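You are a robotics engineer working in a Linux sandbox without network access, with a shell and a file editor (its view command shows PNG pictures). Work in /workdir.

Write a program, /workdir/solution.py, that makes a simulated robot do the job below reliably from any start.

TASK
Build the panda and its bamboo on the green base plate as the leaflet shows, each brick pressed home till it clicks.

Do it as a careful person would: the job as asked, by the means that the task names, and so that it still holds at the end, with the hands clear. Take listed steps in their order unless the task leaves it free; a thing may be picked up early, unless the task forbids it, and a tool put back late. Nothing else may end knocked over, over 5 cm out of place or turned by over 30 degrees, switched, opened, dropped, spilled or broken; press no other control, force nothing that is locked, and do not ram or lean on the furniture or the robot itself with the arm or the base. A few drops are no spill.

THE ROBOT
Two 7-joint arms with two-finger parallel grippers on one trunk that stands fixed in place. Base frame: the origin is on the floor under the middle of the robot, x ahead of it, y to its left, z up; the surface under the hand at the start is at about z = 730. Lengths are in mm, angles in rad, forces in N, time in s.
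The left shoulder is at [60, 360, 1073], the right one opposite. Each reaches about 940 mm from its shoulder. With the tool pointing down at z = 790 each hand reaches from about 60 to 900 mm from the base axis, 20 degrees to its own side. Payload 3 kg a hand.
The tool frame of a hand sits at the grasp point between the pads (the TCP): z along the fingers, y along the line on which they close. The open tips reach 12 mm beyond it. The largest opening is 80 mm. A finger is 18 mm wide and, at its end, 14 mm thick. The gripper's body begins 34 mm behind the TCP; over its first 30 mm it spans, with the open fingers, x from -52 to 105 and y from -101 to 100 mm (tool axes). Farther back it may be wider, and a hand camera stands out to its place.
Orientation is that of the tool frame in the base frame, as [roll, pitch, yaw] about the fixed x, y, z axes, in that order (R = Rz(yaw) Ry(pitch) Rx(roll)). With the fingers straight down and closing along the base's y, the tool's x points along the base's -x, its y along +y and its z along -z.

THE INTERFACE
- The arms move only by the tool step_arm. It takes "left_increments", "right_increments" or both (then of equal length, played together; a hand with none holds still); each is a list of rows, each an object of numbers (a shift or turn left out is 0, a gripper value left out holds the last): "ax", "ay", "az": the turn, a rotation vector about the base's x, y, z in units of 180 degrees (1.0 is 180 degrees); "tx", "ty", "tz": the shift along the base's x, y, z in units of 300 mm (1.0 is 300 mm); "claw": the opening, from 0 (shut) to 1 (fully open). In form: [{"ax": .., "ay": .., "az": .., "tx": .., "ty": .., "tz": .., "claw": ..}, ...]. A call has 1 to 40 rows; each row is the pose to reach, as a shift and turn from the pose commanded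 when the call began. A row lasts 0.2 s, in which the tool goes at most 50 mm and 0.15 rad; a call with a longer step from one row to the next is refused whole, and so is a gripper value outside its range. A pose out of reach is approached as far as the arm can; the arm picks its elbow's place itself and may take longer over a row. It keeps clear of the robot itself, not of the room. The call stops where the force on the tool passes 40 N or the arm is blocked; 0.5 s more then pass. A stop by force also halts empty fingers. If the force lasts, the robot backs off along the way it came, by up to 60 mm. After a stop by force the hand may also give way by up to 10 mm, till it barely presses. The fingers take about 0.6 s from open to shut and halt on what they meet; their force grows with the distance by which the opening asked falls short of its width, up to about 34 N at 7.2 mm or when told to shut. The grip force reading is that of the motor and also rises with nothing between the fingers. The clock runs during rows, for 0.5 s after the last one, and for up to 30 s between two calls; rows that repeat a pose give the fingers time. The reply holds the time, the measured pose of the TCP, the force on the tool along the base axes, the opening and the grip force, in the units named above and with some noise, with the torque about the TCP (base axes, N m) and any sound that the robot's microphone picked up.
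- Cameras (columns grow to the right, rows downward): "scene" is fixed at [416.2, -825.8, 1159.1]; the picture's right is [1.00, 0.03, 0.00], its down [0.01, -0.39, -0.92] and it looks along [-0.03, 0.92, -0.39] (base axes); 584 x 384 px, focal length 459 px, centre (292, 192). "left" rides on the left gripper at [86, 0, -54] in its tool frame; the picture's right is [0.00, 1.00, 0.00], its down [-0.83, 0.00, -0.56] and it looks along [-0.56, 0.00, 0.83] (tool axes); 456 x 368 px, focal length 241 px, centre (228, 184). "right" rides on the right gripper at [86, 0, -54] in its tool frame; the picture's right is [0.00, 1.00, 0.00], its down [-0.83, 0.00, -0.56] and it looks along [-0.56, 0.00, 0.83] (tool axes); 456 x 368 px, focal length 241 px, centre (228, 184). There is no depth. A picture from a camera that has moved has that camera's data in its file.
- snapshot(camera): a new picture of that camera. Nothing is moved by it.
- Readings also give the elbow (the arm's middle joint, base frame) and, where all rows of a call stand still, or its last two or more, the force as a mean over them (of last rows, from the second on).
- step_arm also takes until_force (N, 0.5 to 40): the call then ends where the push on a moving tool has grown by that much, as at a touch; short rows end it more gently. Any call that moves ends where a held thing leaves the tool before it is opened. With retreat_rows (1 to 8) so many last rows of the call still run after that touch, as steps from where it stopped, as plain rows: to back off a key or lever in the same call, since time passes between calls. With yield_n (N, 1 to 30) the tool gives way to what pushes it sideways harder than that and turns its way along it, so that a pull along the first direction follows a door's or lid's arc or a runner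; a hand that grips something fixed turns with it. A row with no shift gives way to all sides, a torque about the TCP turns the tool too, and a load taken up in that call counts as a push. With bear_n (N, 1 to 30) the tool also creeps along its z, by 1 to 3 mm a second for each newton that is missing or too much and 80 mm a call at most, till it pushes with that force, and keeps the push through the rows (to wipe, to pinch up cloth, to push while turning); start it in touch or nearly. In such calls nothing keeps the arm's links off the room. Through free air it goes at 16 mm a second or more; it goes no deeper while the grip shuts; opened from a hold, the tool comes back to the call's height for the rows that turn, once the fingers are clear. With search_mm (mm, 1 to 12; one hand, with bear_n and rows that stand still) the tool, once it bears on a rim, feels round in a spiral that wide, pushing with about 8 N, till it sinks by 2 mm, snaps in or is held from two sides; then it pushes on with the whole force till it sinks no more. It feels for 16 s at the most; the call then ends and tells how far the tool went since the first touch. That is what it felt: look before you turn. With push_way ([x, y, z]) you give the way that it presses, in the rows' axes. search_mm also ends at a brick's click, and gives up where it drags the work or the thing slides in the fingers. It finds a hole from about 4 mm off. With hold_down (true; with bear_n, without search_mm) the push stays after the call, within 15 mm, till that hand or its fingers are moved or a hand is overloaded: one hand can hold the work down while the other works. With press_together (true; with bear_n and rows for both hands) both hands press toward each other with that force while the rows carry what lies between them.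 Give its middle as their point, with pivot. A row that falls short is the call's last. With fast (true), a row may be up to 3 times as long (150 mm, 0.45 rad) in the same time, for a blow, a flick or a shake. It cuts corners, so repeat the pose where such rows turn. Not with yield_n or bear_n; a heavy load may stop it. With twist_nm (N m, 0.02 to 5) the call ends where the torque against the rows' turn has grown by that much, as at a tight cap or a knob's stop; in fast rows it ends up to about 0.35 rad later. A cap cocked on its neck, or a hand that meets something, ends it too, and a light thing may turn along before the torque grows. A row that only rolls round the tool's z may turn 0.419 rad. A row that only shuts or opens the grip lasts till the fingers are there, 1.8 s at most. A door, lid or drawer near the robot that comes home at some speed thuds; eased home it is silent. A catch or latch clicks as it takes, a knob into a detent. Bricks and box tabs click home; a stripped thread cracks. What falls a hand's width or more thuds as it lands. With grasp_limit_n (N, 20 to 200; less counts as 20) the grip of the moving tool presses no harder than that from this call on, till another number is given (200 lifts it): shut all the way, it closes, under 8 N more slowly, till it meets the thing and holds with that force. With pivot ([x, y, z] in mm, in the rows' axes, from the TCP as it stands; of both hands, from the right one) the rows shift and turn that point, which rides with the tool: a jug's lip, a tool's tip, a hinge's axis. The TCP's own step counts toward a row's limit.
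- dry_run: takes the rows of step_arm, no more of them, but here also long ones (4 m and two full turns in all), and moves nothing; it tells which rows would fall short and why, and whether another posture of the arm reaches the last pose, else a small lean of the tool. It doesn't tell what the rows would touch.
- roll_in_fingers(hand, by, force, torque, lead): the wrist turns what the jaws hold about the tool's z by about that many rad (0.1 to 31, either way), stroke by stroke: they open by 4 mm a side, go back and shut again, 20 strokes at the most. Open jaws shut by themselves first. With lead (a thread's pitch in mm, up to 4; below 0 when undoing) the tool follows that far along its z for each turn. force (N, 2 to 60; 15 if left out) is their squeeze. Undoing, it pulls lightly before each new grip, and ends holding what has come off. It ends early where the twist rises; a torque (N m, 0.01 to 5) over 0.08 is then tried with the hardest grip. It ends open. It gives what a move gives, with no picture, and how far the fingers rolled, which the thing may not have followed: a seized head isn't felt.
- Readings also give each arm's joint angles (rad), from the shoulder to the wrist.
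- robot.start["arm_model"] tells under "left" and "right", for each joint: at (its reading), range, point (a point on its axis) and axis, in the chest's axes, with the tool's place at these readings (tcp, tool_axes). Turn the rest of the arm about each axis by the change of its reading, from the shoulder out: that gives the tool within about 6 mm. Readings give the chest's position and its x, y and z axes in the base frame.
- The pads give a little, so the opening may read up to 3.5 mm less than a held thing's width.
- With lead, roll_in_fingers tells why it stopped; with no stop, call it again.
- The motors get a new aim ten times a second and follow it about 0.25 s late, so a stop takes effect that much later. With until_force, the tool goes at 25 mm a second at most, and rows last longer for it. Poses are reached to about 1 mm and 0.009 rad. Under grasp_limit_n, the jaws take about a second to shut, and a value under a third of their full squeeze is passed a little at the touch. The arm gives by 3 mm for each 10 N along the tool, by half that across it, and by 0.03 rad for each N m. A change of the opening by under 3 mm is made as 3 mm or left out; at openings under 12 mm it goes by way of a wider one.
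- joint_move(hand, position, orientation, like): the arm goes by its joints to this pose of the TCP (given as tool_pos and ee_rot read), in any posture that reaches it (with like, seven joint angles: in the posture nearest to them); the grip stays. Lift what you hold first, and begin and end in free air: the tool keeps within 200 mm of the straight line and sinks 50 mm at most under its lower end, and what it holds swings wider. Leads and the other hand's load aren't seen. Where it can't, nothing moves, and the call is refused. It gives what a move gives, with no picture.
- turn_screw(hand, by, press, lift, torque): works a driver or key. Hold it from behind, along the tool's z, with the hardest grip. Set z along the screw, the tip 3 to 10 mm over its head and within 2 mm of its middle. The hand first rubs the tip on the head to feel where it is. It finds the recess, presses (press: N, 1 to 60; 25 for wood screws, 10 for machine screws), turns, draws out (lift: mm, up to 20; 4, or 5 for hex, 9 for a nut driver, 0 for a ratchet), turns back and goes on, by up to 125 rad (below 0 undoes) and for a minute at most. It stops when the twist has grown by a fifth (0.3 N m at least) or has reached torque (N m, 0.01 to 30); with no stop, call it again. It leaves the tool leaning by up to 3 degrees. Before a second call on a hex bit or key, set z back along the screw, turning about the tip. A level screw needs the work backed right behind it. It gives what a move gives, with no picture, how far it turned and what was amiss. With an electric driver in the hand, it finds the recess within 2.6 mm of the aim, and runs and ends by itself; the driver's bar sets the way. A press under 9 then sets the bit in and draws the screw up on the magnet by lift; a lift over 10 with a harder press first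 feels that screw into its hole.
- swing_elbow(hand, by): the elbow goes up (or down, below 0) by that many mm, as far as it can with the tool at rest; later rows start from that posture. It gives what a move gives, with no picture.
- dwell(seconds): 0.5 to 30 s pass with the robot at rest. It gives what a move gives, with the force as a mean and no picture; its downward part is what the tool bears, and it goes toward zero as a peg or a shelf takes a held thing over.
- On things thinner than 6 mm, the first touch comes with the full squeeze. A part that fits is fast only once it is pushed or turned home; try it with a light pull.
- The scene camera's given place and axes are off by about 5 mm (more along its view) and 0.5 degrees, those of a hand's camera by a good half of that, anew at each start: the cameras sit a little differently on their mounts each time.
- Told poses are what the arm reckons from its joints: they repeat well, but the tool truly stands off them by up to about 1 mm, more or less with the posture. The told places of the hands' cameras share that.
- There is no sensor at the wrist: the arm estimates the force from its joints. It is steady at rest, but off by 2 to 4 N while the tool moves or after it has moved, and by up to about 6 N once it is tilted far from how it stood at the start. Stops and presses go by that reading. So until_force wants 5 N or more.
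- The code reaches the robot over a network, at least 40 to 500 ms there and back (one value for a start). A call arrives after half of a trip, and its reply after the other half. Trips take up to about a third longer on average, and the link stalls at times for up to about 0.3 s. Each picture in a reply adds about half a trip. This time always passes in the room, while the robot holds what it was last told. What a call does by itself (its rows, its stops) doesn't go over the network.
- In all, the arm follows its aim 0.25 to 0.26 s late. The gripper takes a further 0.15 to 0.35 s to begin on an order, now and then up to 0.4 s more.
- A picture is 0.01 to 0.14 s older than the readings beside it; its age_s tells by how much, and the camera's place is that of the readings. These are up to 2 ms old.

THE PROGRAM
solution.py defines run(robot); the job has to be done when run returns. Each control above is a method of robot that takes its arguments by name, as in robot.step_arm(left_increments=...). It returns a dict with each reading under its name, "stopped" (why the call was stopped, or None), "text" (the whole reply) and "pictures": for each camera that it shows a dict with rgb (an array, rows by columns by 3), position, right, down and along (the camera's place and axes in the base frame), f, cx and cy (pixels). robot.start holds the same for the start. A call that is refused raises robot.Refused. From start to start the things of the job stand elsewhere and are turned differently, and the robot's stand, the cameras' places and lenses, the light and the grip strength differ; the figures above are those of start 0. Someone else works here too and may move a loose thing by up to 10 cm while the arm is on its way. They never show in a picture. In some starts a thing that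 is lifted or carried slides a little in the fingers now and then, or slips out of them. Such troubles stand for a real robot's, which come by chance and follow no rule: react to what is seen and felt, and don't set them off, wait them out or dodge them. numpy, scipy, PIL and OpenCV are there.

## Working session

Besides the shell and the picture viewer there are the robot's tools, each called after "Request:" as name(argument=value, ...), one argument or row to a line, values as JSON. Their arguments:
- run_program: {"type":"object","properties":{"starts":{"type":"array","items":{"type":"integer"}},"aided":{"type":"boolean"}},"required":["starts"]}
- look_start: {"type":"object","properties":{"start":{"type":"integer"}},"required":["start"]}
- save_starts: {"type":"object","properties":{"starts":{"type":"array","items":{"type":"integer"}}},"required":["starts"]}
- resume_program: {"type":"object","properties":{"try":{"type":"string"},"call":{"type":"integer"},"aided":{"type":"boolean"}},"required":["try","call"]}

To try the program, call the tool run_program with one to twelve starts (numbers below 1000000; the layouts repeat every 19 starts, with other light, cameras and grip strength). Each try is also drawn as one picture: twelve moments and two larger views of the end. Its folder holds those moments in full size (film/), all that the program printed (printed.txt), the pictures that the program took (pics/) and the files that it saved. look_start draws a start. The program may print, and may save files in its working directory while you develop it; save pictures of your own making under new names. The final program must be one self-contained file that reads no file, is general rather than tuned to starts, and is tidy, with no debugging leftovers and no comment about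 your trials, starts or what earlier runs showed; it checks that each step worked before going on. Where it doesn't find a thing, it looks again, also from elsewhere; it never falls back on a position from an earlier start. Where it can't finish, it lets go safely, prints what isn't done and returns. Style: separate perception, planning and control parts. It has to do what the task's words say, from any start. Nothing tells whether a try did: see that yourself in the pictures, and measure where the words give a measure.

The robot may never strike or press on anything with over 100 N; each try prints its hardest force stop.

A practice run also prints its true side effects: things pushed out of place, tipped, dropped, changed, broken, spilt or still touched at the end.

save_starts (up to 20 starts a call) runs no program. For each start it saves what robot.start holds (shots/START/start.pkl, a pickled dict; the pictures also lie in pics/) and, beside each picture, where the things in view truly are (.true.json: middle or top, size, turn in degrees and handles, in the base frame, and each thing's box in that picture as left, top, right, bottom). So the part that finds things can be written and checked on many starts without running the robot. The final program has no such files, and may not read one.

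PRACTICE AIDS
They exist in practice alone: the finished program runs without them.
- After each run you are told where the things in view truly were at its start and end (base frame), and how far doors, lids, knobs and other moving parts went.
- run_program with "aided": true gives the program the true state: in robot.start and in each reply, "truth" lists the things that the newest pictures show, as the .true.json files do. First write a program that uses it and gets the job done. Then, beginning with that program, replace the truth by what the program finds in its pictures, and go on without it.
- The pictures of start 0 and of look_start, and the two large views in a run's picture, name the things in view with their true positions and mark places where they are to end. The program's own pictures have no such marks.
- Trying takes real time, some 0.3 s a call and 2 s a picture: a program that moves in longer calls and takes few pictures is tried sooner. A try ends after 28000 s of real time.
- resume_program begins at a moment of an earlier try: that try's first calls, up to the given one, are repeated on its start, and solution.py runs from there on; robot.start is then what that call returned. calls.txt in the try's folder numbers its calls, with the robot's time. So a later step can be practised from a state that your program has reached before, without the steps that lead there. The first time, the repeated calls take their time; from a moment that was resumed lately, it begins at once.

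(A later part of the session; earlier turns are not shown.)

```bash
cd /workdir && cat src/a_model.py src/b_edges.py
```

```text
"""Builds the brick panda and its bamboo on the green base plate, as the leaflet shows.

Parts: the bricks and the leaflet's steps; perception (colour maps, edge models fitted to the hand
cameras' pictures); planning (grips, clearances, reach); control (arm moves, picking, pressing).
Lengths are in mm, angles in rad, forces in N; poses are 4 x 4 matrices in the base frame.
"""
import re
from collections import Counter, namedtuple
from contextlib import suppress
from copy import copy
from functools import cached_property, lru_cache
from heapq import heappop, heappush
from itertools import islice, product

import cv2
import numpy as np
from scipy.optimize import least_squares, linear_sum_assignment
from scipy.spatial.transform import Rotation

# ======================================================================================
# The bricks and the leaflet
# ======================================================================================

PITCH = 16.0
BRICK_HEIGHT = 19.2
PLATE_HEIGHT = 6.4
PLAY = 0.1                  # a brick's side stands this far inside its grid cell
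STUD_RADIUS = 4.7
BORE_RADIUS = 2.8
STUD_HEIGHT = 4.2

# A kind's own frame: origin in the middle of its underside, x along its length, z up.
Kind = namedtuple("Kind", "name colour length width height")
BASE_PLATE = Kind("green base plate", "green", 10, 6, PLATE_HEIGHT)
WHITE_PLATE = Kind("white 2x2 plate", "white", 2, 2, PLATE_HEIGHT)
WHITE_1X2 = Kind("white 1x2 brick", "white", 2, 1, BRICK_HEIGHT)
WHITE_2X2 = Kind("white 2x2 brick", "white", 2, 2, BRICK_HEIGHT)
WHITE_2X4 = Kind("white 2x4 brick", "white", 4, 2, BRICK_HEIGHT)
WHITE_2X6 = Kind("white 2x6 brick", "white", 6, 2, BRICK_HEIGHT)
BLACK_1X2 = Kind("black 1x2 brick", "black", 2, 1, BRICK_HEIGHT)
BLACK_2X2 = Kind("black 2x2 brick", "black", 2, 2, BRICK_HEIGHT)
BLACK_2X4 = Kind("black 2x4 brick", "black", 4, 2, BRICK_HEIGHT)
BLACK_2X6 = Kind("black 2x6 brick", "black", 6, 2, BRICK_HEIGHT)
GREEN_2X2 = Kind("green 2x2 brick", "green", 2, 2, BRICK_HEIGHT)
ORANGE_2X2 = Kind("orange 2x2 brick", "orange", 2, 2, BRICK_HEIGHT)

# A box with studs, square to the axes of the body that it belongs to.
Block = namedtuple("Block", "colour x y z columns rows height")


# A brick's place in the leaflet: its first stud from the plate's left and from its front, its layer,
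# and whether its length runs from front to back.
Seat = namedtuple("Seat", "step kind column row layer crosswise", defaults=[False])
LEAFLET = (
    Seat(2, WHITE_2X2, 2, 3, 0),
    Seat(3, BLACK_2X4, 0, 1, 0, True), Seat(3, BLACK_2X4, 4, 1, 0, True),
    Seat(4, WHITE_2X4, 1, 3, 1), Seat(4, WHITE_PLATE, 0, 1, 1), Seat(4, WHITE_PLATE, 4, 1, 1),
    Seat(5, BLACK_2X6, 0, 3, 2),
    Seat(6, WHITE_2X6, 0, 3, 3),
    Seat(7, WHITE_2X2, 2, 3, 4), Seat(7, BLACK_1X2, 1, 3, 4, True), Seat(7, BLACK_1X2, 4, 3, 4, True),
    Seat(8, WHITE_1X2, 0, 3, 4, True), Seat(8, WHITE_1X2, 5, 3, 4, True),
    Seat(9, WHITE_2X6, 0, 3, 5),
    Seat(10, BLACK_2X2, 0, 3, 6), Seat(10, BLACK_2X2, 4, 3, 6),
    Seat(11, GREEN_2X2, 8, 1, 0), Seat(11, ORANGE_2X2, 8, 1, 1), Seat(11, GREEN_2X2, 8, 1, 2),
)
PANDA_BODY = tuple(seat for seat in LEAFLET if seat.row == 3 and seat.layer > 0)     # the narrow stack over the legs
BRICK_KINDS = sorted({seat.kind for seat in LEAFLET})


def own_block(kind):
    return Block(kind.colour, 0.0, 0.0, 0.0, kind.length, kind.width, kind.height)


def seat_block(seat):
    """The seated brick in the base plate's frame."""
    kind = seat.kind
    columns, rows = (kind.width, kind.length) if seat.crosswise else (kind.length, kind.width)
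    return Block(kind.colour, (seat.column + (columns - BASE_PLATE.length) / 2) * PITCH,
                 (seat.row + (rows - BASE_PLATE.width) / 2) * PITCH, PLATE_HEIGHT + seat.layer * BRICK_HEIGHT,
                 columns, rows, kind.height)


def seat_pose(seat):
    block = seat_block(seat)
    return flat_pose(block.x, block.y, block.z, np.pi / 2 * seat.crosswise)


def build_blocks(seats):
    return (own_block(BASE_PLATE), *map(seat_block, seats))


def half_size(kind):
    return np.array([kind.length, kind.width]) * PITCH / 2


def full_size(kind):
    """Length, width and height with the studs."""
    return np.r_[2 * half_size(kind), kind.height + STUD_HEIGHT]


def is_thin(kind):
    return kind.height == PLATE_HEIGHT


def symmetry(kind):
    return np.pi / 2 if kind.length == kind.width else np.pi


# ======================================================================================
# Geometry
# ======================================================================================

UP = np.array([0.0, 0.0, 1.0])


def turn(vector):
    return Rotation.from_rotvec(vector).as_matrix()


def turn_vector(matrix):
    return Rotation.from_matrix(matrix[:3, :3]).as_rotvec()


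def pose(position=(0, 0, 0), rotation=None):
    matrix = np.eye(4)
    matrix[:3, 3] = position
    if rotation is not None:
        matrix[:3, :3] = rotation
    return matrix


def flat_pose(x, y, z, yaw):
    return pose((x, y, z), turn((0, 0, yaw)))


def inverse(matrix):
    return pose(-matrix[:3, :3].T @ matrix[:3, 3], matrix[:3, :3].T)


def apply(matrix, points):
    return np.asarray(points, float) @ matrix[:3, :3].T + matrix[:3, 3]


def nudged(matrix, step):
    """The pose shifted by step[:3] and turned about its origin by step[3:], in the outer frame's axes."""
    return pose(matrix[:3, 3] + step[:3], turn(step[3:]) @ matrix[:3, :3])


def raised(matrix, height):
    return pose((0, 0, height)) @ matrix


def difference(matrix, reference):
    """The step that nudges reference into matrix."""
    return np.r_[matrix[:3, 3] - reference[:3, 3], turn_vector(matrix[:3, :3] @ reference[:3, :3].T)]


def is_near(matrix, reference):
    step = difference(matrix, reference)
    return np.linalg.norm(step[:3]) < 6 and np.linalg.norm(step[3:]) < 0.1


def yaw_of(matrix):
    return np.arctan2(matrix[1, 0], matrix[0, 0])


def tilt_of(matrix):
    return np.arccos(np.clip(matrix[2, 2], -1, 1))


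def wrapped(angle, period=2 * np.pi):
    return (angle + period / 2) % period - period / 2


def unit(vector):
    return vector / np.linalg.norm(vector)


def swing_between(start, end):
    """The shortest turn, as a vector, that takes one direction into the other."""
    axis = np.cross(start, end)
    return axis * np.arctan2(np.linalg.norm(axis), np.dot(start, end)) / max(np.linalg.norm(axis), 1e-9)


def box_corners(low, high):
    return np.array(list(product(*zip(low, high))), float)


def box_surface(low, high, spacing):
    axes = [np.linspace(a, b, int(np.ceil((b - a) / spacing)) + 1) for a, b in zip(low, high)]
    grid = np.stack(np.meshgrid(*axes), -1).reshape(-1, 3)
    return grid[((grid == low) | (grid == high)).any(1)]


@lru_cache(maxsize=None)
def brick_surface(kind):
    """Points all over a brick, in its own frame."""
    half = half_size(kind)
    studs = half - PITCH / 2 + STUD_RADIUS
    return np.r_[box_surface((*-half, 0), (*half, kind.height), 8),
                 box_surface((*-studs, kind.height), (*studs, kind.height + STUD_HEIGHT), 8)]


# ======================================================================================
# Perception: pictures and edge models
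# ======================================================================================

BLACK_INSET = 0.22          # in a picture, the light round a black brick eats this far into it


class View:
    """A picture with the poses of its hand and its camera (x right, y down, z along the view)."""

    def __init__(self, picture, tool, mount):
        self.rgb = np.asarray(picture["rgb"])[..., :3]
        self.tool, self.camera = tool, tool @ mount
        self.focal = picture["f"]
        self.centre = np.array([picture["cx"], picture["cy"]]) - 0.5
        self.hidden = np.zeros(self.rgb.shape[:2], np.uint8)
        self.smooth = cv2.GaussianBlur(self.rgb.astype(np.float32), (0, 0), 0.6)
        self.slope_x = cv2.Scharr(self.smooth, cv2.CV_32F, 1, 0, scale=1 / 32)
        self.slope_y = cv2.Scharr(self.smooth, cv2.CV_32F, 0, 1, scale=1 / 32)
        self.grain = max(0.4, float(np.percentile(np.linalg.norm(self.slope_x, axis=2), 40)))

    @property
    def eye(self):
        return self.camera[:3, 3]

    def project(self, points):
        local = (points - self.eye) @ self.camera[:3, :3]
        return local[..., :2] / np.maximum(local[..., 2:], 1.0) * self.focal + self.centre

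    def on_level(self, pixels, z):
        """Where the rays through these pixels meet the level z."""
        flat = (np.asarray(pixels, float) - self.centre) / self.focal
        rays = np.concatenate([flat, np.ones(flat.shape[:-1] + (1,))], -1) @ self.camera[:3, :3].T
        return self.eye + rays * (z - self.eye[2]) / np.minimum(rays[..., 2:], -1e-3)

    def outline(self, corners, grow=0):
        """Mask of the convex body with these corners."""
        mask = np.zeros_like(self.hidden)
        hull = cv2.convexHull(np.round(self.project(corners) * 16).astype(np.int32))
        cv2.fillConvexPoly(mask, hull, 1, shift=4)
        return cv2.dilate(mask, np.ones((2 * grow + 1,) * 2, np.uint8)) if grow else mask

    def shows(self, pixels, hidden=None, margin=3):
        rows, columns = self.hidden.shape
        x, y = np.round(pixels).astype(int).T
        inside = (x >= margin) & (x < columns - margin) & (y >= margin) & (y < rows - margin)
        mask = self.hidden if hidden is None else hidden
        return inside & (mask[y.clip(0, rows - 1), x.clip(0, columns - 1)] == 0)

    def sample(self, image, pixels):
        return cv2.remap(image, pixels.astype(np.float32), None, cv2.INTER_CUBIC, borderMode=cv2.BORDER_REPLICATE)

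    def edge_profiles(self, pixels, normals, offsets, glint):
        """The strength of the edge along each normal at the offsets, and of what runs across it.

        With glint (pixels), a thin bright line counts as one edge at its middle, not as two beside it.
        """
        taps = pixels[:, None] + normals[:, None] * offsets[None, :, None]
        slope_x, slope_y = self.sample(self.slope_x, taps), self.sample(self.slope_y, taps)
        nx, ny = normals[:, 0, None, None], normals[:, 1, None, None]
        slope = slope_x * nx + slope_y * ny
        bend = np.gradient(slope, offsets[1] - offsets[0], axis=1) * np.float32(glint)[:, None, None]
        return np.sqrt((slope ** 2 + bend ** 2).sum(2)), np.linalg.norm(slope_y * nx - slope_x * ny, axis=2)

    @cached_property
    def edge_field(self):
        """Thinned edges as vectors of twice their normal's angle, so that both polarities count alike."""
        xx, yy = (self.slope_x ** 2).sum(2), (self.slope_y ** 2).sum(2)
        xy = 2 * (self.slope_x * self.slope_y).sum(2)
        power = np.hypot(xx - yy, xy) + 1e-6
        angle = 0.5 * np.arctan2(xy, xx - yy)
        normal = np.dstack([np.cos(angle), np.sin(angle)])
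        grid = np.dstack(np.meshgrid(np.arange(xx.shape[1]), np.arange(xx.shape[0])))
        ridge = (power >= self.sample(power, grid + normal)) & (power >= self.sample(power, grid - normal))
        weight = ridge / (power + (5 * self.grain) ** 2)
        return 2.2 * cv2.GaussianBlur(np.dstack([(xx - yy) * weight, xy * weight]).astype(np.float32), (0, 0), 0.9)


class EdgeModel:
    """Points along the edges of a body of blocks, with their tangents."""

    def __init__(self, blocks, spacing=1.5):
        self.blocks = blocks
        half = np.array([(b.columns * PITCH / 2, b.rows * PITCH / 2, 0) for b in blocks])
        middle = np.array([(b.x, b.y, b.z) for b in blocks])
        inset = np.array([[BLACK_INSET * (b.colour == "black")] for b in blocks]) + (PLAY, PLAY, 0)
        self.low = middle - half + inset
        self.high = middle + half - inset + [(0, 0, b.height) for b in blocks]
        studs = np.array([(b.x + (i - (b.columns - 1) / 2) * PITCH, b.y + (j - (b.rows - 1) / 2) * PITCH, b.z + b.height)
                          for b in blocks for i in range(b.columns) for j in range(b.rows)])
        self.studs = studs[self._block_at(studs + (0, 0, 1)) < 0]
        box_edges = list(self._box_edges(spacing))
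        edges = [*box_edges, *self._stud_edges(spacing)]
        self.points = np.concatenate([points for points, _ in edges])
        self.tangents = np.concatenate([np.broadcast_to(tangents, points.shape) for points, tangents in edges])
        self.on_box = np.arange(len(self.points)) < sum(len(points) for points, _ in box_edges)
        self.weight = np.where(self.on_box, 1.0, 0.5)
        self.glint = np.where(self.on_box, 1.1, 0.0)

    def _block_at(self, points):
        inside = ((points[:, None] > self.low) & (points[:, None] < self.high)).all(2)
        return np.where(inside.any(1), inside.argmax(1), -1)

    def _box_edges(self, spacing):
        """All box edges but for the seams between flush blocks of one colour."""
        colours = np.array([b.colour for b in self.blocks] + [""])
        for index, (low, high) in enumerate(zip(self.low, self.high)):
            for axis, sides in product(range(3), product((0, 1), repeat=2)):
                length = high[axis] - low[axis]
                count = max(2, round((length - 2) / spacing))
                points = np.zeros((count, 3))
                points[:, axis] = low[axis] + 1 + (length - 2) * (np.arange(count) + 0.5) / count
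                outward = []
                for other, side in zip([a for a in range(3) if a != axis], sides):
                    points[:, other] = (low, high)[side][other]
                    outward.append(np.eye(3)[other] * (2 * side - 1))
                first, second, diagonal = (colours[self._block_at(points + a * outward[0] + b * outward[1])]
                                           for a, b in ((1, -1), (-1, 1), (1, 1)))
                own = colours[index]
                seam = ((first == own) & (second == "") | (second == own) & (first == "")) & (diagonal == "")
                buried = (first != "") & (second != "")
                yield points[~seam & ~buried], np.eye(3)[axis]

    def _stud_edges(self, spacing):
        """The rim, the bore and the foot of each open stud."""
        for radius, z in ((STUD_RADIUS, STUD_HEIGHT), (BORE_RADIUS, STUD_HEIGHT), (STUD_RADIUS, 0.0)):
            count = 2 * max(3, round(np.pi * radius / spacing / 1.3))
            angle = 2 * np.pi * (np.arange(count) + 0.5) / count
            ring = np.stack([radius * np.cos(angle), radius * np.sin(angle), np.full(count, z)], 1)
            tangent = np.stack([-np.sin(angle), np.cos(angle), np.zeros(count)], 1)
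            yield (self.studs[:, None] + ring).reshape(-1, 3), np.tile(tangent, (len(self.studs), 1))

    def unobstructed(self, eye):
        """Which points the body itself leaves open to an eye at this place of its own frame."""
        rays = eye - self.points
        rays = np.where(np.abs(rays) < 1e-6, 1e-6, rays)
        near = (self.low + 0.03 - self.points[:, None]) / rays[:, None]
        far = (self.high - 0.03 - self.points[:, None]) / rays[:, None]
        enter, leave = np.minimum(near, far).max(2), np.maximum(near, far).min(2)
        clear = ~((enter < leave) & (leave > 0)).any(1)
        index = np.flatnonzero(clear)
        points, rays = self.points[index], rays[index]
        foot = (self.studs[:, 2] - points[:, 2:]) / rays[:, 2:]
        top = foot + (STUD_HEIGHT - 0.05) / rays[:, 2:]
        first, last = np.maximum(np.minimum(foot, top), 0), np.maximum(foot, top)
        dx, dy = self.studs[:, 0] - points[:, :1], self.studs[:, 1] - points[:, 1:2]
        closest = (dx * rays[:, :1] + dy * rays[:, 1:2]) / (rays[:, :1] ** 2 + rays[:, 1:2] ** 2)
        closest = np.minimum(np.maximum(closest, first), last)
        gap = np.hypot(dx - closest * rays[:, :1], dy - closest * rays[:, 1:2])
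        clear[index] = ~((last > 0) & (gap < STUD_RADIUS - 0.05)).any(1)
        return clear

    def corners(self, index=0):
        """Corners of a hull round one block and its studs."""
        low, high = self.low[index], self.high[index]
        inset = np.array([1, 1, 0]) * (PITCH / 2 - STUD_RADIUS)
        return np.r_[box_corners(low, high), box_corners(low + inset, high - inset + (0, 0, STUD_HEIGHT))]

    def seen(self, view, placed, hidden=None):
        """Indices of the points that the view shows of the body at this pose."""
        index = np.flatnonzero(self.unobstructed(apply(inverse(placed), view.eye)))
        points = apply(placed, self.points[index])
        ahead = (points - view.eye) @ view.camera[:3, 2] > 15
        return index[ahead & view.shows(view.project(points), hidden)]

    def image_edges(self, view, placed, index):
        """Base-frame places, pixels and image normals of some of the points."""
        points = apply(placed, self.points[index])
        pixels = view.project(points)
        way = view.project(points + 0.1 * self.tangents[index] @ placed[:3, :3].T) - pixels
        way /= np.maximum(np.linalg.norm(way, axis=1, keepdims=True), 1e-9)
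        return points, pixels, np.stack([-way[:, 1], way[:, 0]], 1)


@lru_cache(maxsize=None)
def edge_model(blocks, spacing=1.5):
    return EdgeModel(blocks, spacing)


def nearest_edges(view, pixels, normals, glint, reach):
    """For each pixel the offset along its normal to the likeliest edge, and how distinct that is (0 to 1)."""
    step = 0.5
    count = int(np.ceil((reach * 2 + 1) / step))
    offsets = np.arange(-count, count + 1) * step
    along, across = view.edge_profiles(pixels, normals, offsets, glint)
    before, peak, after = along[:, :-2], along[:, 1:-1], along[:, 2:]
    is_peak = (peak >= before) & (peak > after)
    place = offsets[1:-1] + step * 0.5 * (before - after) / np.minimum(before - 2 * peak + after, -1e-6)
    place = np.where(is_peak, place, 0.0)
    distinct = peak ** 2 / (peak ** 2 + 4 * across[:, 1:-1] ** 2 + (4 * view.grain) ** 2) * is_peak
    best = (distinct * peak ** 0.3 * np.exp(-0.5 * (place / reach) ** 2)).argmax(1)
    rows = np.arange(len(pixels))
    return place[rows, best], distinct[rows, best]


Fit = namedtuple("Fit", "pose support information count")


def fit_pose(model, views, guess, spread, reaches=(2.5, 1.8, 1.2, 0.9, 0.7, 0.7), hidden=None):
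    """Draws the model's edges onto those of the views.

    spread holds the standard deviations of the pose about the guess, or is its information matrix.
    The fit's support is the share of the model's points that found an edge.
    """
    spread = np.asarray(spread, float)
    firmness = spread if spread.ndim == 2 else np.diag(spread ** -2.0)
    placed, support, information, count = guess, 0.0, firmness, 0
    for round_, reach in enumerate(reaches):
        if round_ % 3 == 0:
            shown = [(view, model.seen(view, placed, hidden)) for view in views]
            shown = [(view, index) for view, index in shown if len(index)]
            count = sum(len(index) for _, index in shown)
            if count < 12:
                return Fit(guess, 0.0, firmness, count)
        slopes, offsets, weights = [], [], []
        for view, index in shown:
            points, pixels, normals = model.image_edges(view, placed, index)
            offset, distinct = nearest_edges(view, pixels, normals, model.glint[index], reach)
            depth = (points - view.eye) @ view.camera[:3, 2]
            inward = -(normals * (pixels - view.centre)).sum(1) / view.focal
            pull = np.c_[normals, inward] @ view.camera[:3, :3].T * (view.focal / depth)[:, None]
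            slopes.append(np.c_[pull, np.cross(points - placed[:3, 3], pull)])
            offsets.append(offset)
            weights.append(distinct * model.weight[index])
        slopes, offsets, weights = map(np.concatenate, (slopes, offsets, weights))
        away = difference(placed, guess)
        step = np.zeros(6)
        for _ in range(4):
            miss = offsets - slopes @ step
            weight = weights / (1 + (miss / (0.6 * reach)) ** 2) ** 2
            information = slopes.T @ (slopes * weight[:, None]) + firmness
            step = np.linalg.solve(information, slopes.T @ (weight * offsets) - firmness @ away)
        placed = nudged(placed, step)
        support = float((weights * np.exp(-0.5 * ((offsets - slopes @ step) / 0.7) ** 2)).sum()
                        / sum(model.weight[index].sum() for _, index in shown))
    return Fit(placed, support, information, count)


def doubled(normals, weights):
    """Normals as the edge field holds them, with weights that add up to 1."""
    x, y = normals.T
    return np.stack([x * x - y * y, 2 * x * y], 1) * (weights / weights.sum())[:, None]


def best_match(view, model, placed, sweeps, pivot, hidden=None):
    """Of the poses round placed, the one whose edges lie best on the view's.

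    Each sweep holds a step (shift and turn about the pivot) and how many of them to go to either side.
    """
    index = model.seen(view, placed, hidden)
    if len(index) < 12:
        return placed
    index = index[::1 + len(index) // 400]
    points, _, normals = model.image_edges(view, placed, index)
    counts = np.array(list(product(*(range(-count, count + 1) for _, count in sweeps))))
    steps = counts @ np.array([step for step, _ in sweeps])
    moved = (points - pivot) @ turn(steps[:, 3:]).transpose(0, 2, 1) + pivot + steps[:, None, :3]
    field = cv2.remap(cv2.GaussianBlur(view.edge_field, (0, 0), 0.9), view.project(moved).astype(np.float32), None,
                      cv2.INTER_LINEAR)
    step = steps[(field * doubled(normals, model.weight[index])).sum((1, 2)).argmax()]
    return nudged(pose(pivot), step) @ pose(-pivot) @ placed


def match_scores(view, model, placed, radius, region=None, hidden=None):
    """How well the body's picture matches the view at each shift of up to radius pixels.

    With a region (a map of the body's colour), its outline also has to enclose that colour.
    """
    index = model.seen(view, placed, hidden)
    if len(index) < 12:
        return np.zeros((2 * radius + 1,) * 2)
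    _, pixels, normals = model.image_edges(view, placed, index)
    low = np.floor(pixels.min(0)).astype(int) - 5
    size = np.ceil(pixels.max(0)).astype(int) + 6 - low
    template = np.zeros((size[1], size[0], 2), np.float32)
    np.add.at(template, tuple((np.round(pixels).astype(int) - low).T[::-1]), doubled(normals, model.weight[index]))
    scores = cv2.matchTemplate(window(view.edge_field, low - radius, size + 2 * radius), template, cv2.TM_CCORR)
    if region is not None:
        inside, ring = inside_and_ring(window(view.outline(apply(placed, model.corners())), low, size))
        template = (inside / max(inside.sum(), 1) - ring / max(ring.sum(), 1)).astype(np.float32)
        scores = scores + cv2.matchTemplate(window(region, low - radius, size + 2 * radius), template, cv2.TM_CCORR)
    return scores


def window(image, low, size):
    """A cut of the image, filled up with zeros beyond its border."""
    shift = np.float32([[1, 0, -low[0]], [0, 1, -low[1]]])
    return cv2.warpAffine(image, shift, (int(size[0]), int(size[1])), flags=cv2.INTER_NEAREST)


def disc(radius):
    return cv2.getStructuringElement(cv2.MORPH_ELLIPSE, (2 * radius + 1,) * 2)


def inside_and_ring(outline):
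    """The inner part of a mask, and a band a little outside it."""
    return cv2.erode(outline, disc(1)) > 0, cv2.dilate(outline, disc(4)) > cv2.dilate(outline, disc(1))


def slide_to_match(view, model, placed, radius, region=None, hidden=None, anchor=None):
    """The best score within radius pixels, and the pose slid there at its own height."""
    scores = match_scores(view, model, placed, radius, region, hidden)
    row, column = np.unravel_index(scores.argmax(), scores.shape)
    anchor = apply(placed, (0, 0, model.high[0, 2])) if anchor is None else anchor
    there = view.on_level(view.project(anchor) + (column - radius, row - radius), anchor[2])
    return float(scores[row, column]), nudged(placed, np.r_[there - anchor, 0, 0, 0])
```

```bash
cd /workdir && cat src/m_arm.py src/n_scout.py
```

```text
# ======================================================================================
# Control: one arm with its camera
# ======================================================================================

ARM_STIFFNESS = 1230.0      # N for each rad that the aim lies under the hand, as seen from the shoulder
OUTWARD_STRAY = 0.27        # mm for each mm that the arm gives
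KNEAD_ANGLE = 0.027
SMALLEST_STEPS = np.array([1, 1, 1, 0.009, 0.009, 0.009])


class Setback(Exception):
    """A step didn't work; the job can go on after a new look."""


class Arm:
    """Moves one hand to absolute poses and takes its pictures."""

    def __init__(self, robot, side, sounds):
        self.robot, self.side, self.sounds = robot, side, sounds
        self.sign = 1 if side == "left" else -1
        self.shoulder = np.array(robot.start["arm_model"][side]["point"][0]) + robot.start["chest position"]
        self.height_error = 0.0             # of this arm's readings against the other's
        self.read(robot.start)
        self.aim = self.tool                # the pose commanded last
        told = robot.start["pictures"][side]
        axes = Rotation.from_matrix(np.stack([told["right"], told["down"], told["along"]], 1)).as_matrix()
        self.mount = inverse(self.tool) @ pose(told["position"], axes)
        self.tint = None                    # of the mat, in this camera
        self.kind = self.held = None        # the brick in the fingers, and its pose in the tool frame
        self.bias = np.zeros(2)             # by which this hand has been missing the studs, along its x and y
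        self.parked = False
        self.was_stopped = False            # by something that wasn't expected in its way

    def read(self, reply):
        def reading(name):
            return np.array(reply[f"{self.side}_{name}"], float)
        self.tool = pose(reading("tool_pos") - self.height_error * UP, Rotation.from_euler("xyz", reading("ee_rot")).as_matrix())
        self.force = reading("wrist_force")
        self.opening = float(reading("gripper_width"))
        self.stopped = bool(reply.get("stopped"))
        self.listen(reply)
        if "left the tool" in str(reply.get("stopped")):
            self.kind = self.held = None
            self.aim = self.tool
            raise Setback("the brick slipped out of the fingers")

    def correct_height(self, error):
        self.height_error += error
        self.tool, self.aim = raised(self.tool, -error), raised(self.aim, -error)

    def listen(self, reply):
        self.sounds.extend(re.findall("click|pop", str(reply.get("heard"))))

    def rows(self, poses, opening=None):
        steps = np.array([difference(target, self.aim) for target in poses])
        for last, step in zip(steps[:-1, 3:], steps[1:, 3:]):
            if last @ step < -1:            # past half a turn, the turn is counted on
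                step -= 2 * np.pi * unit(step)
        steps /= [300.0] * 3 + [np.pi] * 3
        claw = {} if opening is None else {"claw": float(np.clip(opening / FULL_OPENING, 0, 1))}
        return {f"{self.side}_increments": [dict(zip(("tx", "ty", "tz", "ax", "ay", "az"), map(float, step)), **claw)
                                            for step in steps]}

    def play(self, poses, opening=None, **options):
        """One call through these poses. Tells whether it ran to its end."""
        self.read(self.robot.step_arm(**self.rows(poses, opening), **options))
        self.aim = self.tool if self.stopped else poses[-1]
        self.parked = False
        return not self.stopped

    def follow(self, path, opening=None):
        """Goes through the poses in free air. Tells whether the arm reached the last."""
        while path:
            count = next((i for i, p in enumerate(path[:40]) if np.linalg.norm(difference(p, self.aim)[3:]) > 2.8), 40)
            if not self.play(path[:count], opening):
                self.was_stopped = True
                raise Setback(f"the {self.side} hand was stopped on its way")
            path = path[count:]
        miss = difference(self.tool, self.aim)
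        if np.linalg.norm(miss[:3]) > 2.5 or np.linalg.norm(miss[3:]) > 0.02:
            self.aim = self.tool
        return np.linalg.norm(miss[:3]) < 5 and np.linalg.norm(miss[3:]) < 0.05

    def line_to(self, *targets):
        states = np.array([unwound(self, tool) for tool in (self.aim, *targets)])
        return [row for index in range(len(targets)) for row in rows_along(states[index:index + 2])]

    def route_to(self, goal, room, clearance):
        load = finger_points(0, FULL_OPENING)
        if self.kind:
            load = np.r_[load, apply(self.held, brick_surface(self.kind))]
        return plan_route(self, room, self.aim, goal, load, clearance)

    def reaches(self, *goals):
        """Whether the arm can go to these poses in turn, each time coming from above."""
        path, last = [], self.aim
        for goal in goals:
            ends = np.array([unwound(self, last), unwound(self, raised(goal, 50))])
            states = held_off(self, np.linspace(*ends, int(abs(ends[1, 6] - ends[0, 6]) / 0.8) + 3))
            path += [*map(wound, states), raised(goal, 50), goal]
            last = goal
        try:
            return "fall short" not in self.robot.dry_run(**self.rows(path))["text"]
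        except self.robot.Refused:
            return False

    def feel_along(self, targets, step, force, opening=None):
        """Goes through the poses in steps of so many mm. Tells whether it met something on the way."""
        path = []
        for start, target in zip([self.aim, *targets], targets):
            change = difference(target, start)
            count = int(max(np.linalg.norm(change[:3]) / step, np.linalg.norm(change[3:]) / 0.06)) + 1
            path += [nudged(start, change * i / count) for i in range(1, count + 1)]
        return not self.play(path, opening, until_force=force)

    def give(self, touch):
        """The shift of aim for each N of a push straight down. The arm gives, and strays outward."""
        inward = np.r_[self.shoulder[:2] - touch[:2, 3], 0]
        return (OUTWARD_STRAY * unit(inward) - UP) * max(np.linalg.norm(inward), 440) / ARM_STIFFNESS

    def load(self, give):
        """The push that the lag of the hand behind its aim stands for."""
        return (self.aim - self.tool)[2, 3] / give[2]

    def knead(self, touch, give, force, shift=(0, 0, 0)):
        """Bears down with the fingertips, shifts them with what is under them, and rocks them so that each stud takes the push.

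        Gives the height over touch at which they came to rest. Where they meet nothing, that is 5 mm under it.
        """
        if not self.feel_along([raised(touch, -5)], 2, 5):
            self.rise(14)
            return -5.0
        loading, tip = [pose(share * force * give) @ self.aim for share in (0.25, 0.45, 0.6, 0.7)], pose((0, 0, TIP_REACH))
        if self.play([*loading, *(pose(np.multiply(shift, share)) @ loading[-1] for share in (0.5, 1))]):
            rocked = [self.aim @ tip @ pose(rotation=turn(KNEAD_ANGLE * np.array(corner))) @ inverse(tip)
                      for corner in ((1, 1, 0), (-1, 1, 0), (-1, -1, 0), (1, -1, 0)) for _ in range(2)]
            self.play([self.aim] * 3 + rocked + [self.aim] * 3, bear_n=force, push_way=unit(give).tolist())
        height, eased = self.tool[2, 3] - touch[2, 3], pose(-force * give) @ self.aim
        self.play([pose(force / 2 * give) @ eased, eased, raised(eased, 6), raised(eased, 14)])
        self.aim = pose(-self.load(give) * give) @ self.aim         # as far as it crept while bearing
        return height

    def rise(self, height):
        self.follow(self.line_to(raised(self.aim, height)))

    def height_over(self, home):
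        return (self.tool @ self.held - home)[2, 3]

    def trim_steps(self, target):
        """The change of aim that takes the hand from where it is to the target, in the arm's own smallest steps."""
        steps = difference(target, self.tool) / SMALLEST_STEPS
        return np.trunc(steps + 0.38 * np.sign(steps)) * SMALLEST_STEPS

    def set_fingers(self, opening):
        self.play([self.aim], opening)

    def look(self):
        reply = self.robot.snapshot(camera=self.side)
        self.listen(reply)
        view = View(reply["pictures"][self.side], self.tool, self.mount)
        for hull in finger_hulls(self.opening):
            view.hidden |= view.outline(apply(self.tool, hull), grow=3)
        return view

    def hidden_with_load(self, view):
        if self.kind is None:
            return view.hidden
        return view.hidden | view.outline(apply(self.tool @ self.held, loose_model(self.kind).corners()), grow=3)

    def camera_over(self, point, distance, yaw, lean=0.0):
        """The hand's pose in which its camera looks at the point from that far."""
        rotation = hand_rotation(yaw, lean)
        return pose(point - rotation @ apply(self.mount, (0, 0, distance)), rotation)
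# ======================================================================================
# Control: moving about and looking
# ======================================================================================

SURVEY_HEIGHT = 1030.0
SURVEY_LEAN = np.radians(20)
# Twists and leans of the hand for looking at a point. The last ones serve close to the shoulder.
VIEWPOINTS = ((0.3, 0.4), (-1.2, 0.1), (1.8, 0.1), (1.0, 0.0), (-0.5, 0.0), (2.5, 0.2), (-2.0, 0.2),
              (-2.3, -0.3), (1.5, 0.4), (-0.2, 0.55), (0.8, 0.7))


class Scout:
    """Moves one hand at a time over the table, and keeps the scene up to date."""

    def __init__(self, robot):
        self.robot, self.scene = robot, Scene()
        self.setbacks = (Setback, robot.Refused, np.linalg.LinAlgError)
        self.sounds = []
        self.arms = [Arm(robot, side, self.sounds) for side in ("right", "left")]

    def room(self):
        return Room(self.scene) if self.scene.table else None

    def go(self, arm, goal, opening=None):
        """Goes to a pose; by feel where it comes so low that a thing beside the mat could be in the way."""
        self.make_way_for(arm)
        room = self.room()
        short = room.intrusion(goal, 0, arm.opening if opening is None else opening) if room else 0
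        if not arm.follow(arm.route_to(raised(goal, short), room, CLOSE_CLEARANCE), opening):
            raise Setback(f"the {arm.side} hand fell short of its aim")
        if short and arm.feel_along([goal], 4, 6):
            raise Setback("the hand met something on its way down")

    def look_from(self, arm, tool):
        """The view from this pose, or from as near to it as the arm gets."""
        self.make_way_for(arm)
        arm.follow(arm.route_to(tool, self.room(), WIDE_CLEARANCE), None if arm.kind else FULL_OPENING)
        return arm.look()

    def park(self, arm):
        for x, y in ((380, 500), (520, 480)):
            aside = pose((x, arm.sign * y, SURVEY_HEIGHT), hand_rotation(0))
            arm.parked = arm.parked or arm.follow(arm.route_to(aside, self.room(), WIDE_CLEARANCE))
        if not arm.parked:
            raise Setback(f"the {arm.side} hand didn't get out of the way")

    def make_way_for(self, arm):
        for other in self.arms:
            if other is not arm:
                self.park(other)

    def can_reach(self, arm, *goals):
        self.make_way_for(arm)
        return arm.reaches(*goals)

    def can_look_from(self, arm, tool):
        return strain(arm, tool) < np.inf and self.room().admits(raised(tool, -25), 0, FULL_OPENING) and self.can_reach(arm, tool)

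    # ---- Getting to know the scene -----------------------------------------------------

    def survey(self, arm, shift=0.0):
        """Views of this arm's half of the table, with their colour maps."""
        views = [self.look_from(arm, pose((x + shift, arm.sign * (y + shift), SURVEY_HEIGHT), hand_rotation(0, SURVEY_LEAN)))
                 for x, y in ((390, 400), (660, 400), (660, 130), (390, 130))]
        arm.tint = arm.tint or mat_tint(views)
        return [(view, colour_maps(view, arm.tint)) for view in views]

    def explore(self):
        """Surveys the table and calibrates both cameras; begins anew if the base plate isn't seen or doesn't stay put."""
        scene, uncalibrated = self.scene, list(self.arms)
        for shift in (0, -30, 40, 0):
            looks = {arm: self.survey(arm, shift) for arm in self.arms}
            surveyed = {arm: arm.height_error for arm in self.arms}
            every = [look for own in looks.values() for look in own]
            if scene.find_plate(every):
                scene.table = TableMap(every, scene.level)
                while uncalibrated and self.calibrate(uncalibrated[-1], uncalibrated == self.arms):
                    uncalibrated.pop()
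                if not uncalibrated:
                    break
        else:
            raise Setback("the base plate couldn't be made out")
        for arm in self.arms:
            for view, _ in looks[arm]:
                view.camera = raised(view.tool, surveyed[arm] - arm.height_error) @ arm.mount
        scene.table = TableMap(every, scene.level)
        scene.loose = scene.upright_bricks(every)
        scene.table = TableMap(every, scene.level)
        scene.plate = best_front(scene, self.arms)

    def calibrate(self, arm, is_first):
        """Finds how the camera sits on the hand, from views of the base plate and a touch of its studs. Tells if it did."""
        scene, shots, level = self.scene, [], None
        easy = easy_yaw(arm, scene.plate[:3, 3]) + arm.sign * 0.4
        for twist, lean, aside in ((-1.1, 0, 45), (0, 0.3, -45), (1.1, 0, 0), (0.4, -0.2, 45), (-0.5, 0, -45), (0, 0, 0),
                                   (1.7, 0.1, 0), (-1.7, 0.1, 0)):
            yaw = easy + arm.sign * twist
            tool = arm.camera_over(scene.plate[:3, 3] + turn((0, 0, yaw))[:, 1] * aside, 185, yaw, lean)
            if len(shots) < 3 and self.can_look_from(arm, tool):
                view = self.look_from(arm, tool)
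                fit = locate_plate(view, colour_maps(view, arm.tint), scene.plate)
                if fit is None:
                    continue
                shots.append((view, fit))
                scene.set_plate(fit.pose)
                if len(shots) == 2:
                    level = self.feel_level(arm)
        if level is None or abs(level - scene.level) > 6:
            return False
        mount, plate, discord = solve_mount(shots, arm.mount, level)
        if discord > 16:
            return False
        arm.mount = mount
        if is_first:
            scene.level = level
        arm.correct_height(level - scene.level)
        scene.set_plate(plate)
        return True

    def feel_level(self, arm):
        """The mat's level, from a touch of the base plate's studs; None if they weren't felt."""
        studs = PLATE_HEIGHT + STUD_HEIGHT + TIP_REACH
        for yaw in unwound(arm, arm.tool)[6] + np.array([0, -0.8, 0.8, -1.6, 1.6]):
            touch = pose(self.scene.plate[:3, 3] + (0, 0, studs), hand_rotation(yaw))
            if self.room().headroom(apply(touch, HAND_BODY), 4) > 4 and self.can_reach(arm, touch):
                self.go(arm, raised(touch, 20), 30)
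                level = None
                if arm.feel_along([raised(touch, -8)], 2, 5):
                    arm.play([raised(arm.aim, -3)] * 2)
                    level = arm.tool[2, 3] - studs
                arm.rise(40)
                return level
        return None

    # ---- Finding things again ----------------------------------------------------------

    def look_at(self, point, distances, count):
        """Views of a point from several sides, with their colour maps, by the hand that is the nearer."""
        looks = []
        for arm in sorted(self.arms, key=lambda arm: np.linalg.norm(arm.shoulder[:2] - point[:2]) + 150 * arm.parked):
            for twist, lean in VIEWPOINTS:
                if len(looks) == count:
                    return looks
                tools = (arm.camera_over(point, distance, easy_yaw(arm, point) + arm.sign * twist, lean) for distance in distances)
                tool = next((tool for tool in tools if self.can_look_from(arm, tool)), None)
                if tool is not None:
                    view = self.look_from(arm, tool)
                    looks.append((view, colour_maps(view, arm.tint)))
        return looks

    def find_build(self, arm):
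        """Looks for the base plate anew, from higher up."""
        scene = self.scene
        for yaw, distance in product(unwound(arm, arm.tool)[6] + np.array([0, 1.2, -1.2]), (330, 420)):
            tool = arm.camera_over(scene.plate[:3, 3], distance, yaw, SURVEY_LEAN * (arm.kind is None))
            if self.can_look_from(arm, tool):
                view = self.look_from(arm, tool)
                fit = search_build(view, scene.seats, scene.plate, arm.hidden_with_load(view))
                if fit:
                    scene.set_plate(fit.pose)
                    return
        raise Setback("the base plate isn't to be found")

    def take_in(self, looks):
        """Brings the base plate's pose and the stock up to date with these views."""
        scene = self.scene
        for view, _ in looks:
            if view.shows(view.project(apply(scene.plate, loose_model(BASE_PLATE).corners()))).all():
                fit = locate_build(view, scene.seats, scene.plate) or search_build(view, scene.seats, scene.plate)
                if fit:
                    scene.set_plate(fit.pose)
                    break
        scene.forget_gone(looks)

    def sight_lean(self):
        """How far the panda's top stands off its place, from a look at it."""
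        scene = self.scene
        top = apply(scene.plate @ seat_pose(PANDA_BODY[0]), (0, 0, 80))
        for _ in range(2):
            for view, _ in self.look_at(top, (190, 240), 1):
                fit = locate_build(view, scene.seats, scene.plate)
                if fit:
                    scene.set_plate(fit.pose)
                    return panda_lean(view, scene.seats, fit.pose)
            self.find_build(min(self.arms, key=lambda arm: arm.parked))
        raise Setback("the panda couldn't be made out")

    def examine(self, kind, place, on_build=False):
        """Looks closely for a missing brick of this colour at a place, and adds it to the stock. Tells if it is of the kind.

        On the build, its colour may not show it; there it is looked for all over, about upright.
        """
        scene = self.scene
        looks = self.look_at(place, (230, 290) if on_build else (165, 210, 270), 3)
        if len(looks) < 2:
            return False
        kinds = {kind} | {other for other in scene.needed() - scene.stock() if other.colour == kind.colour}
        seeds = [(seed, np.pi) for seed in scene.stray_places(looks, kind, place, 80)[:2]]
        seeds += [(seed, np.pi / 8) for index, seed in enumerate(scene.perches(kind))
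                  if on_build or (index == 0 and np.linalg.norm((seed - place)[:2]) < 80)]
        found = []
        for (seed, most_tilt), other in product(seeds, kinds):
            clearest = sorted(looks, key=lambda look: -colour_at(*look, other.colour, seed))
            found.append(locate_stray(clearest, other, seed, most_tilt, self.room().could_lie))
        best = max(filter(None, found), key=lambda sighting: sighting.quality, default=None)
        if best is None or best.quality < 0.6:
            return False
        brick = LooseBrick([best._replace(quality=SURE)], tumbled=tilt_of(best.pose) > 0.08 or best.pose[2, 3] > scene.level + 2.5)
        scene.table.clear(brick.corners())
        scene.loose.append(brick)
        return brick.kind == kind

    def hunt(self, kind, near):
        """Looks for a brick that isn't in the stock: round a place, on the build, then all over the table."""
        scene = self.scene
        scene.sort_out()
        scene.loose = [brick for brick in scene.loose if not brick.spare]
        near = np.r_[near[:2], scene.level]
        looks = self.look_at(near, (330, 400), 2)
        self.take_in(looks)
        if any(self.examine(kind, place) for place in scene.stray_places(looks, kind, near, 230)[:3]):
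            return
        if np.linalg.norm(near - scene.plate[:3, 3]) < 200 and self.examine(kind, raised(scene.plate, 30)[:3, 3], on_build=True):
            return
        looks = [look for arm in self.arms for look in self.survey(arm)]
        self.take_in(looks)
        scene.check_stock(looks)
        if not any(self.examine(kind, place) for place in scene.stray_places(looks, kind, near, 1200)[:5]):
            raise Setback(f"a {kind.name} isn't to be found")
```

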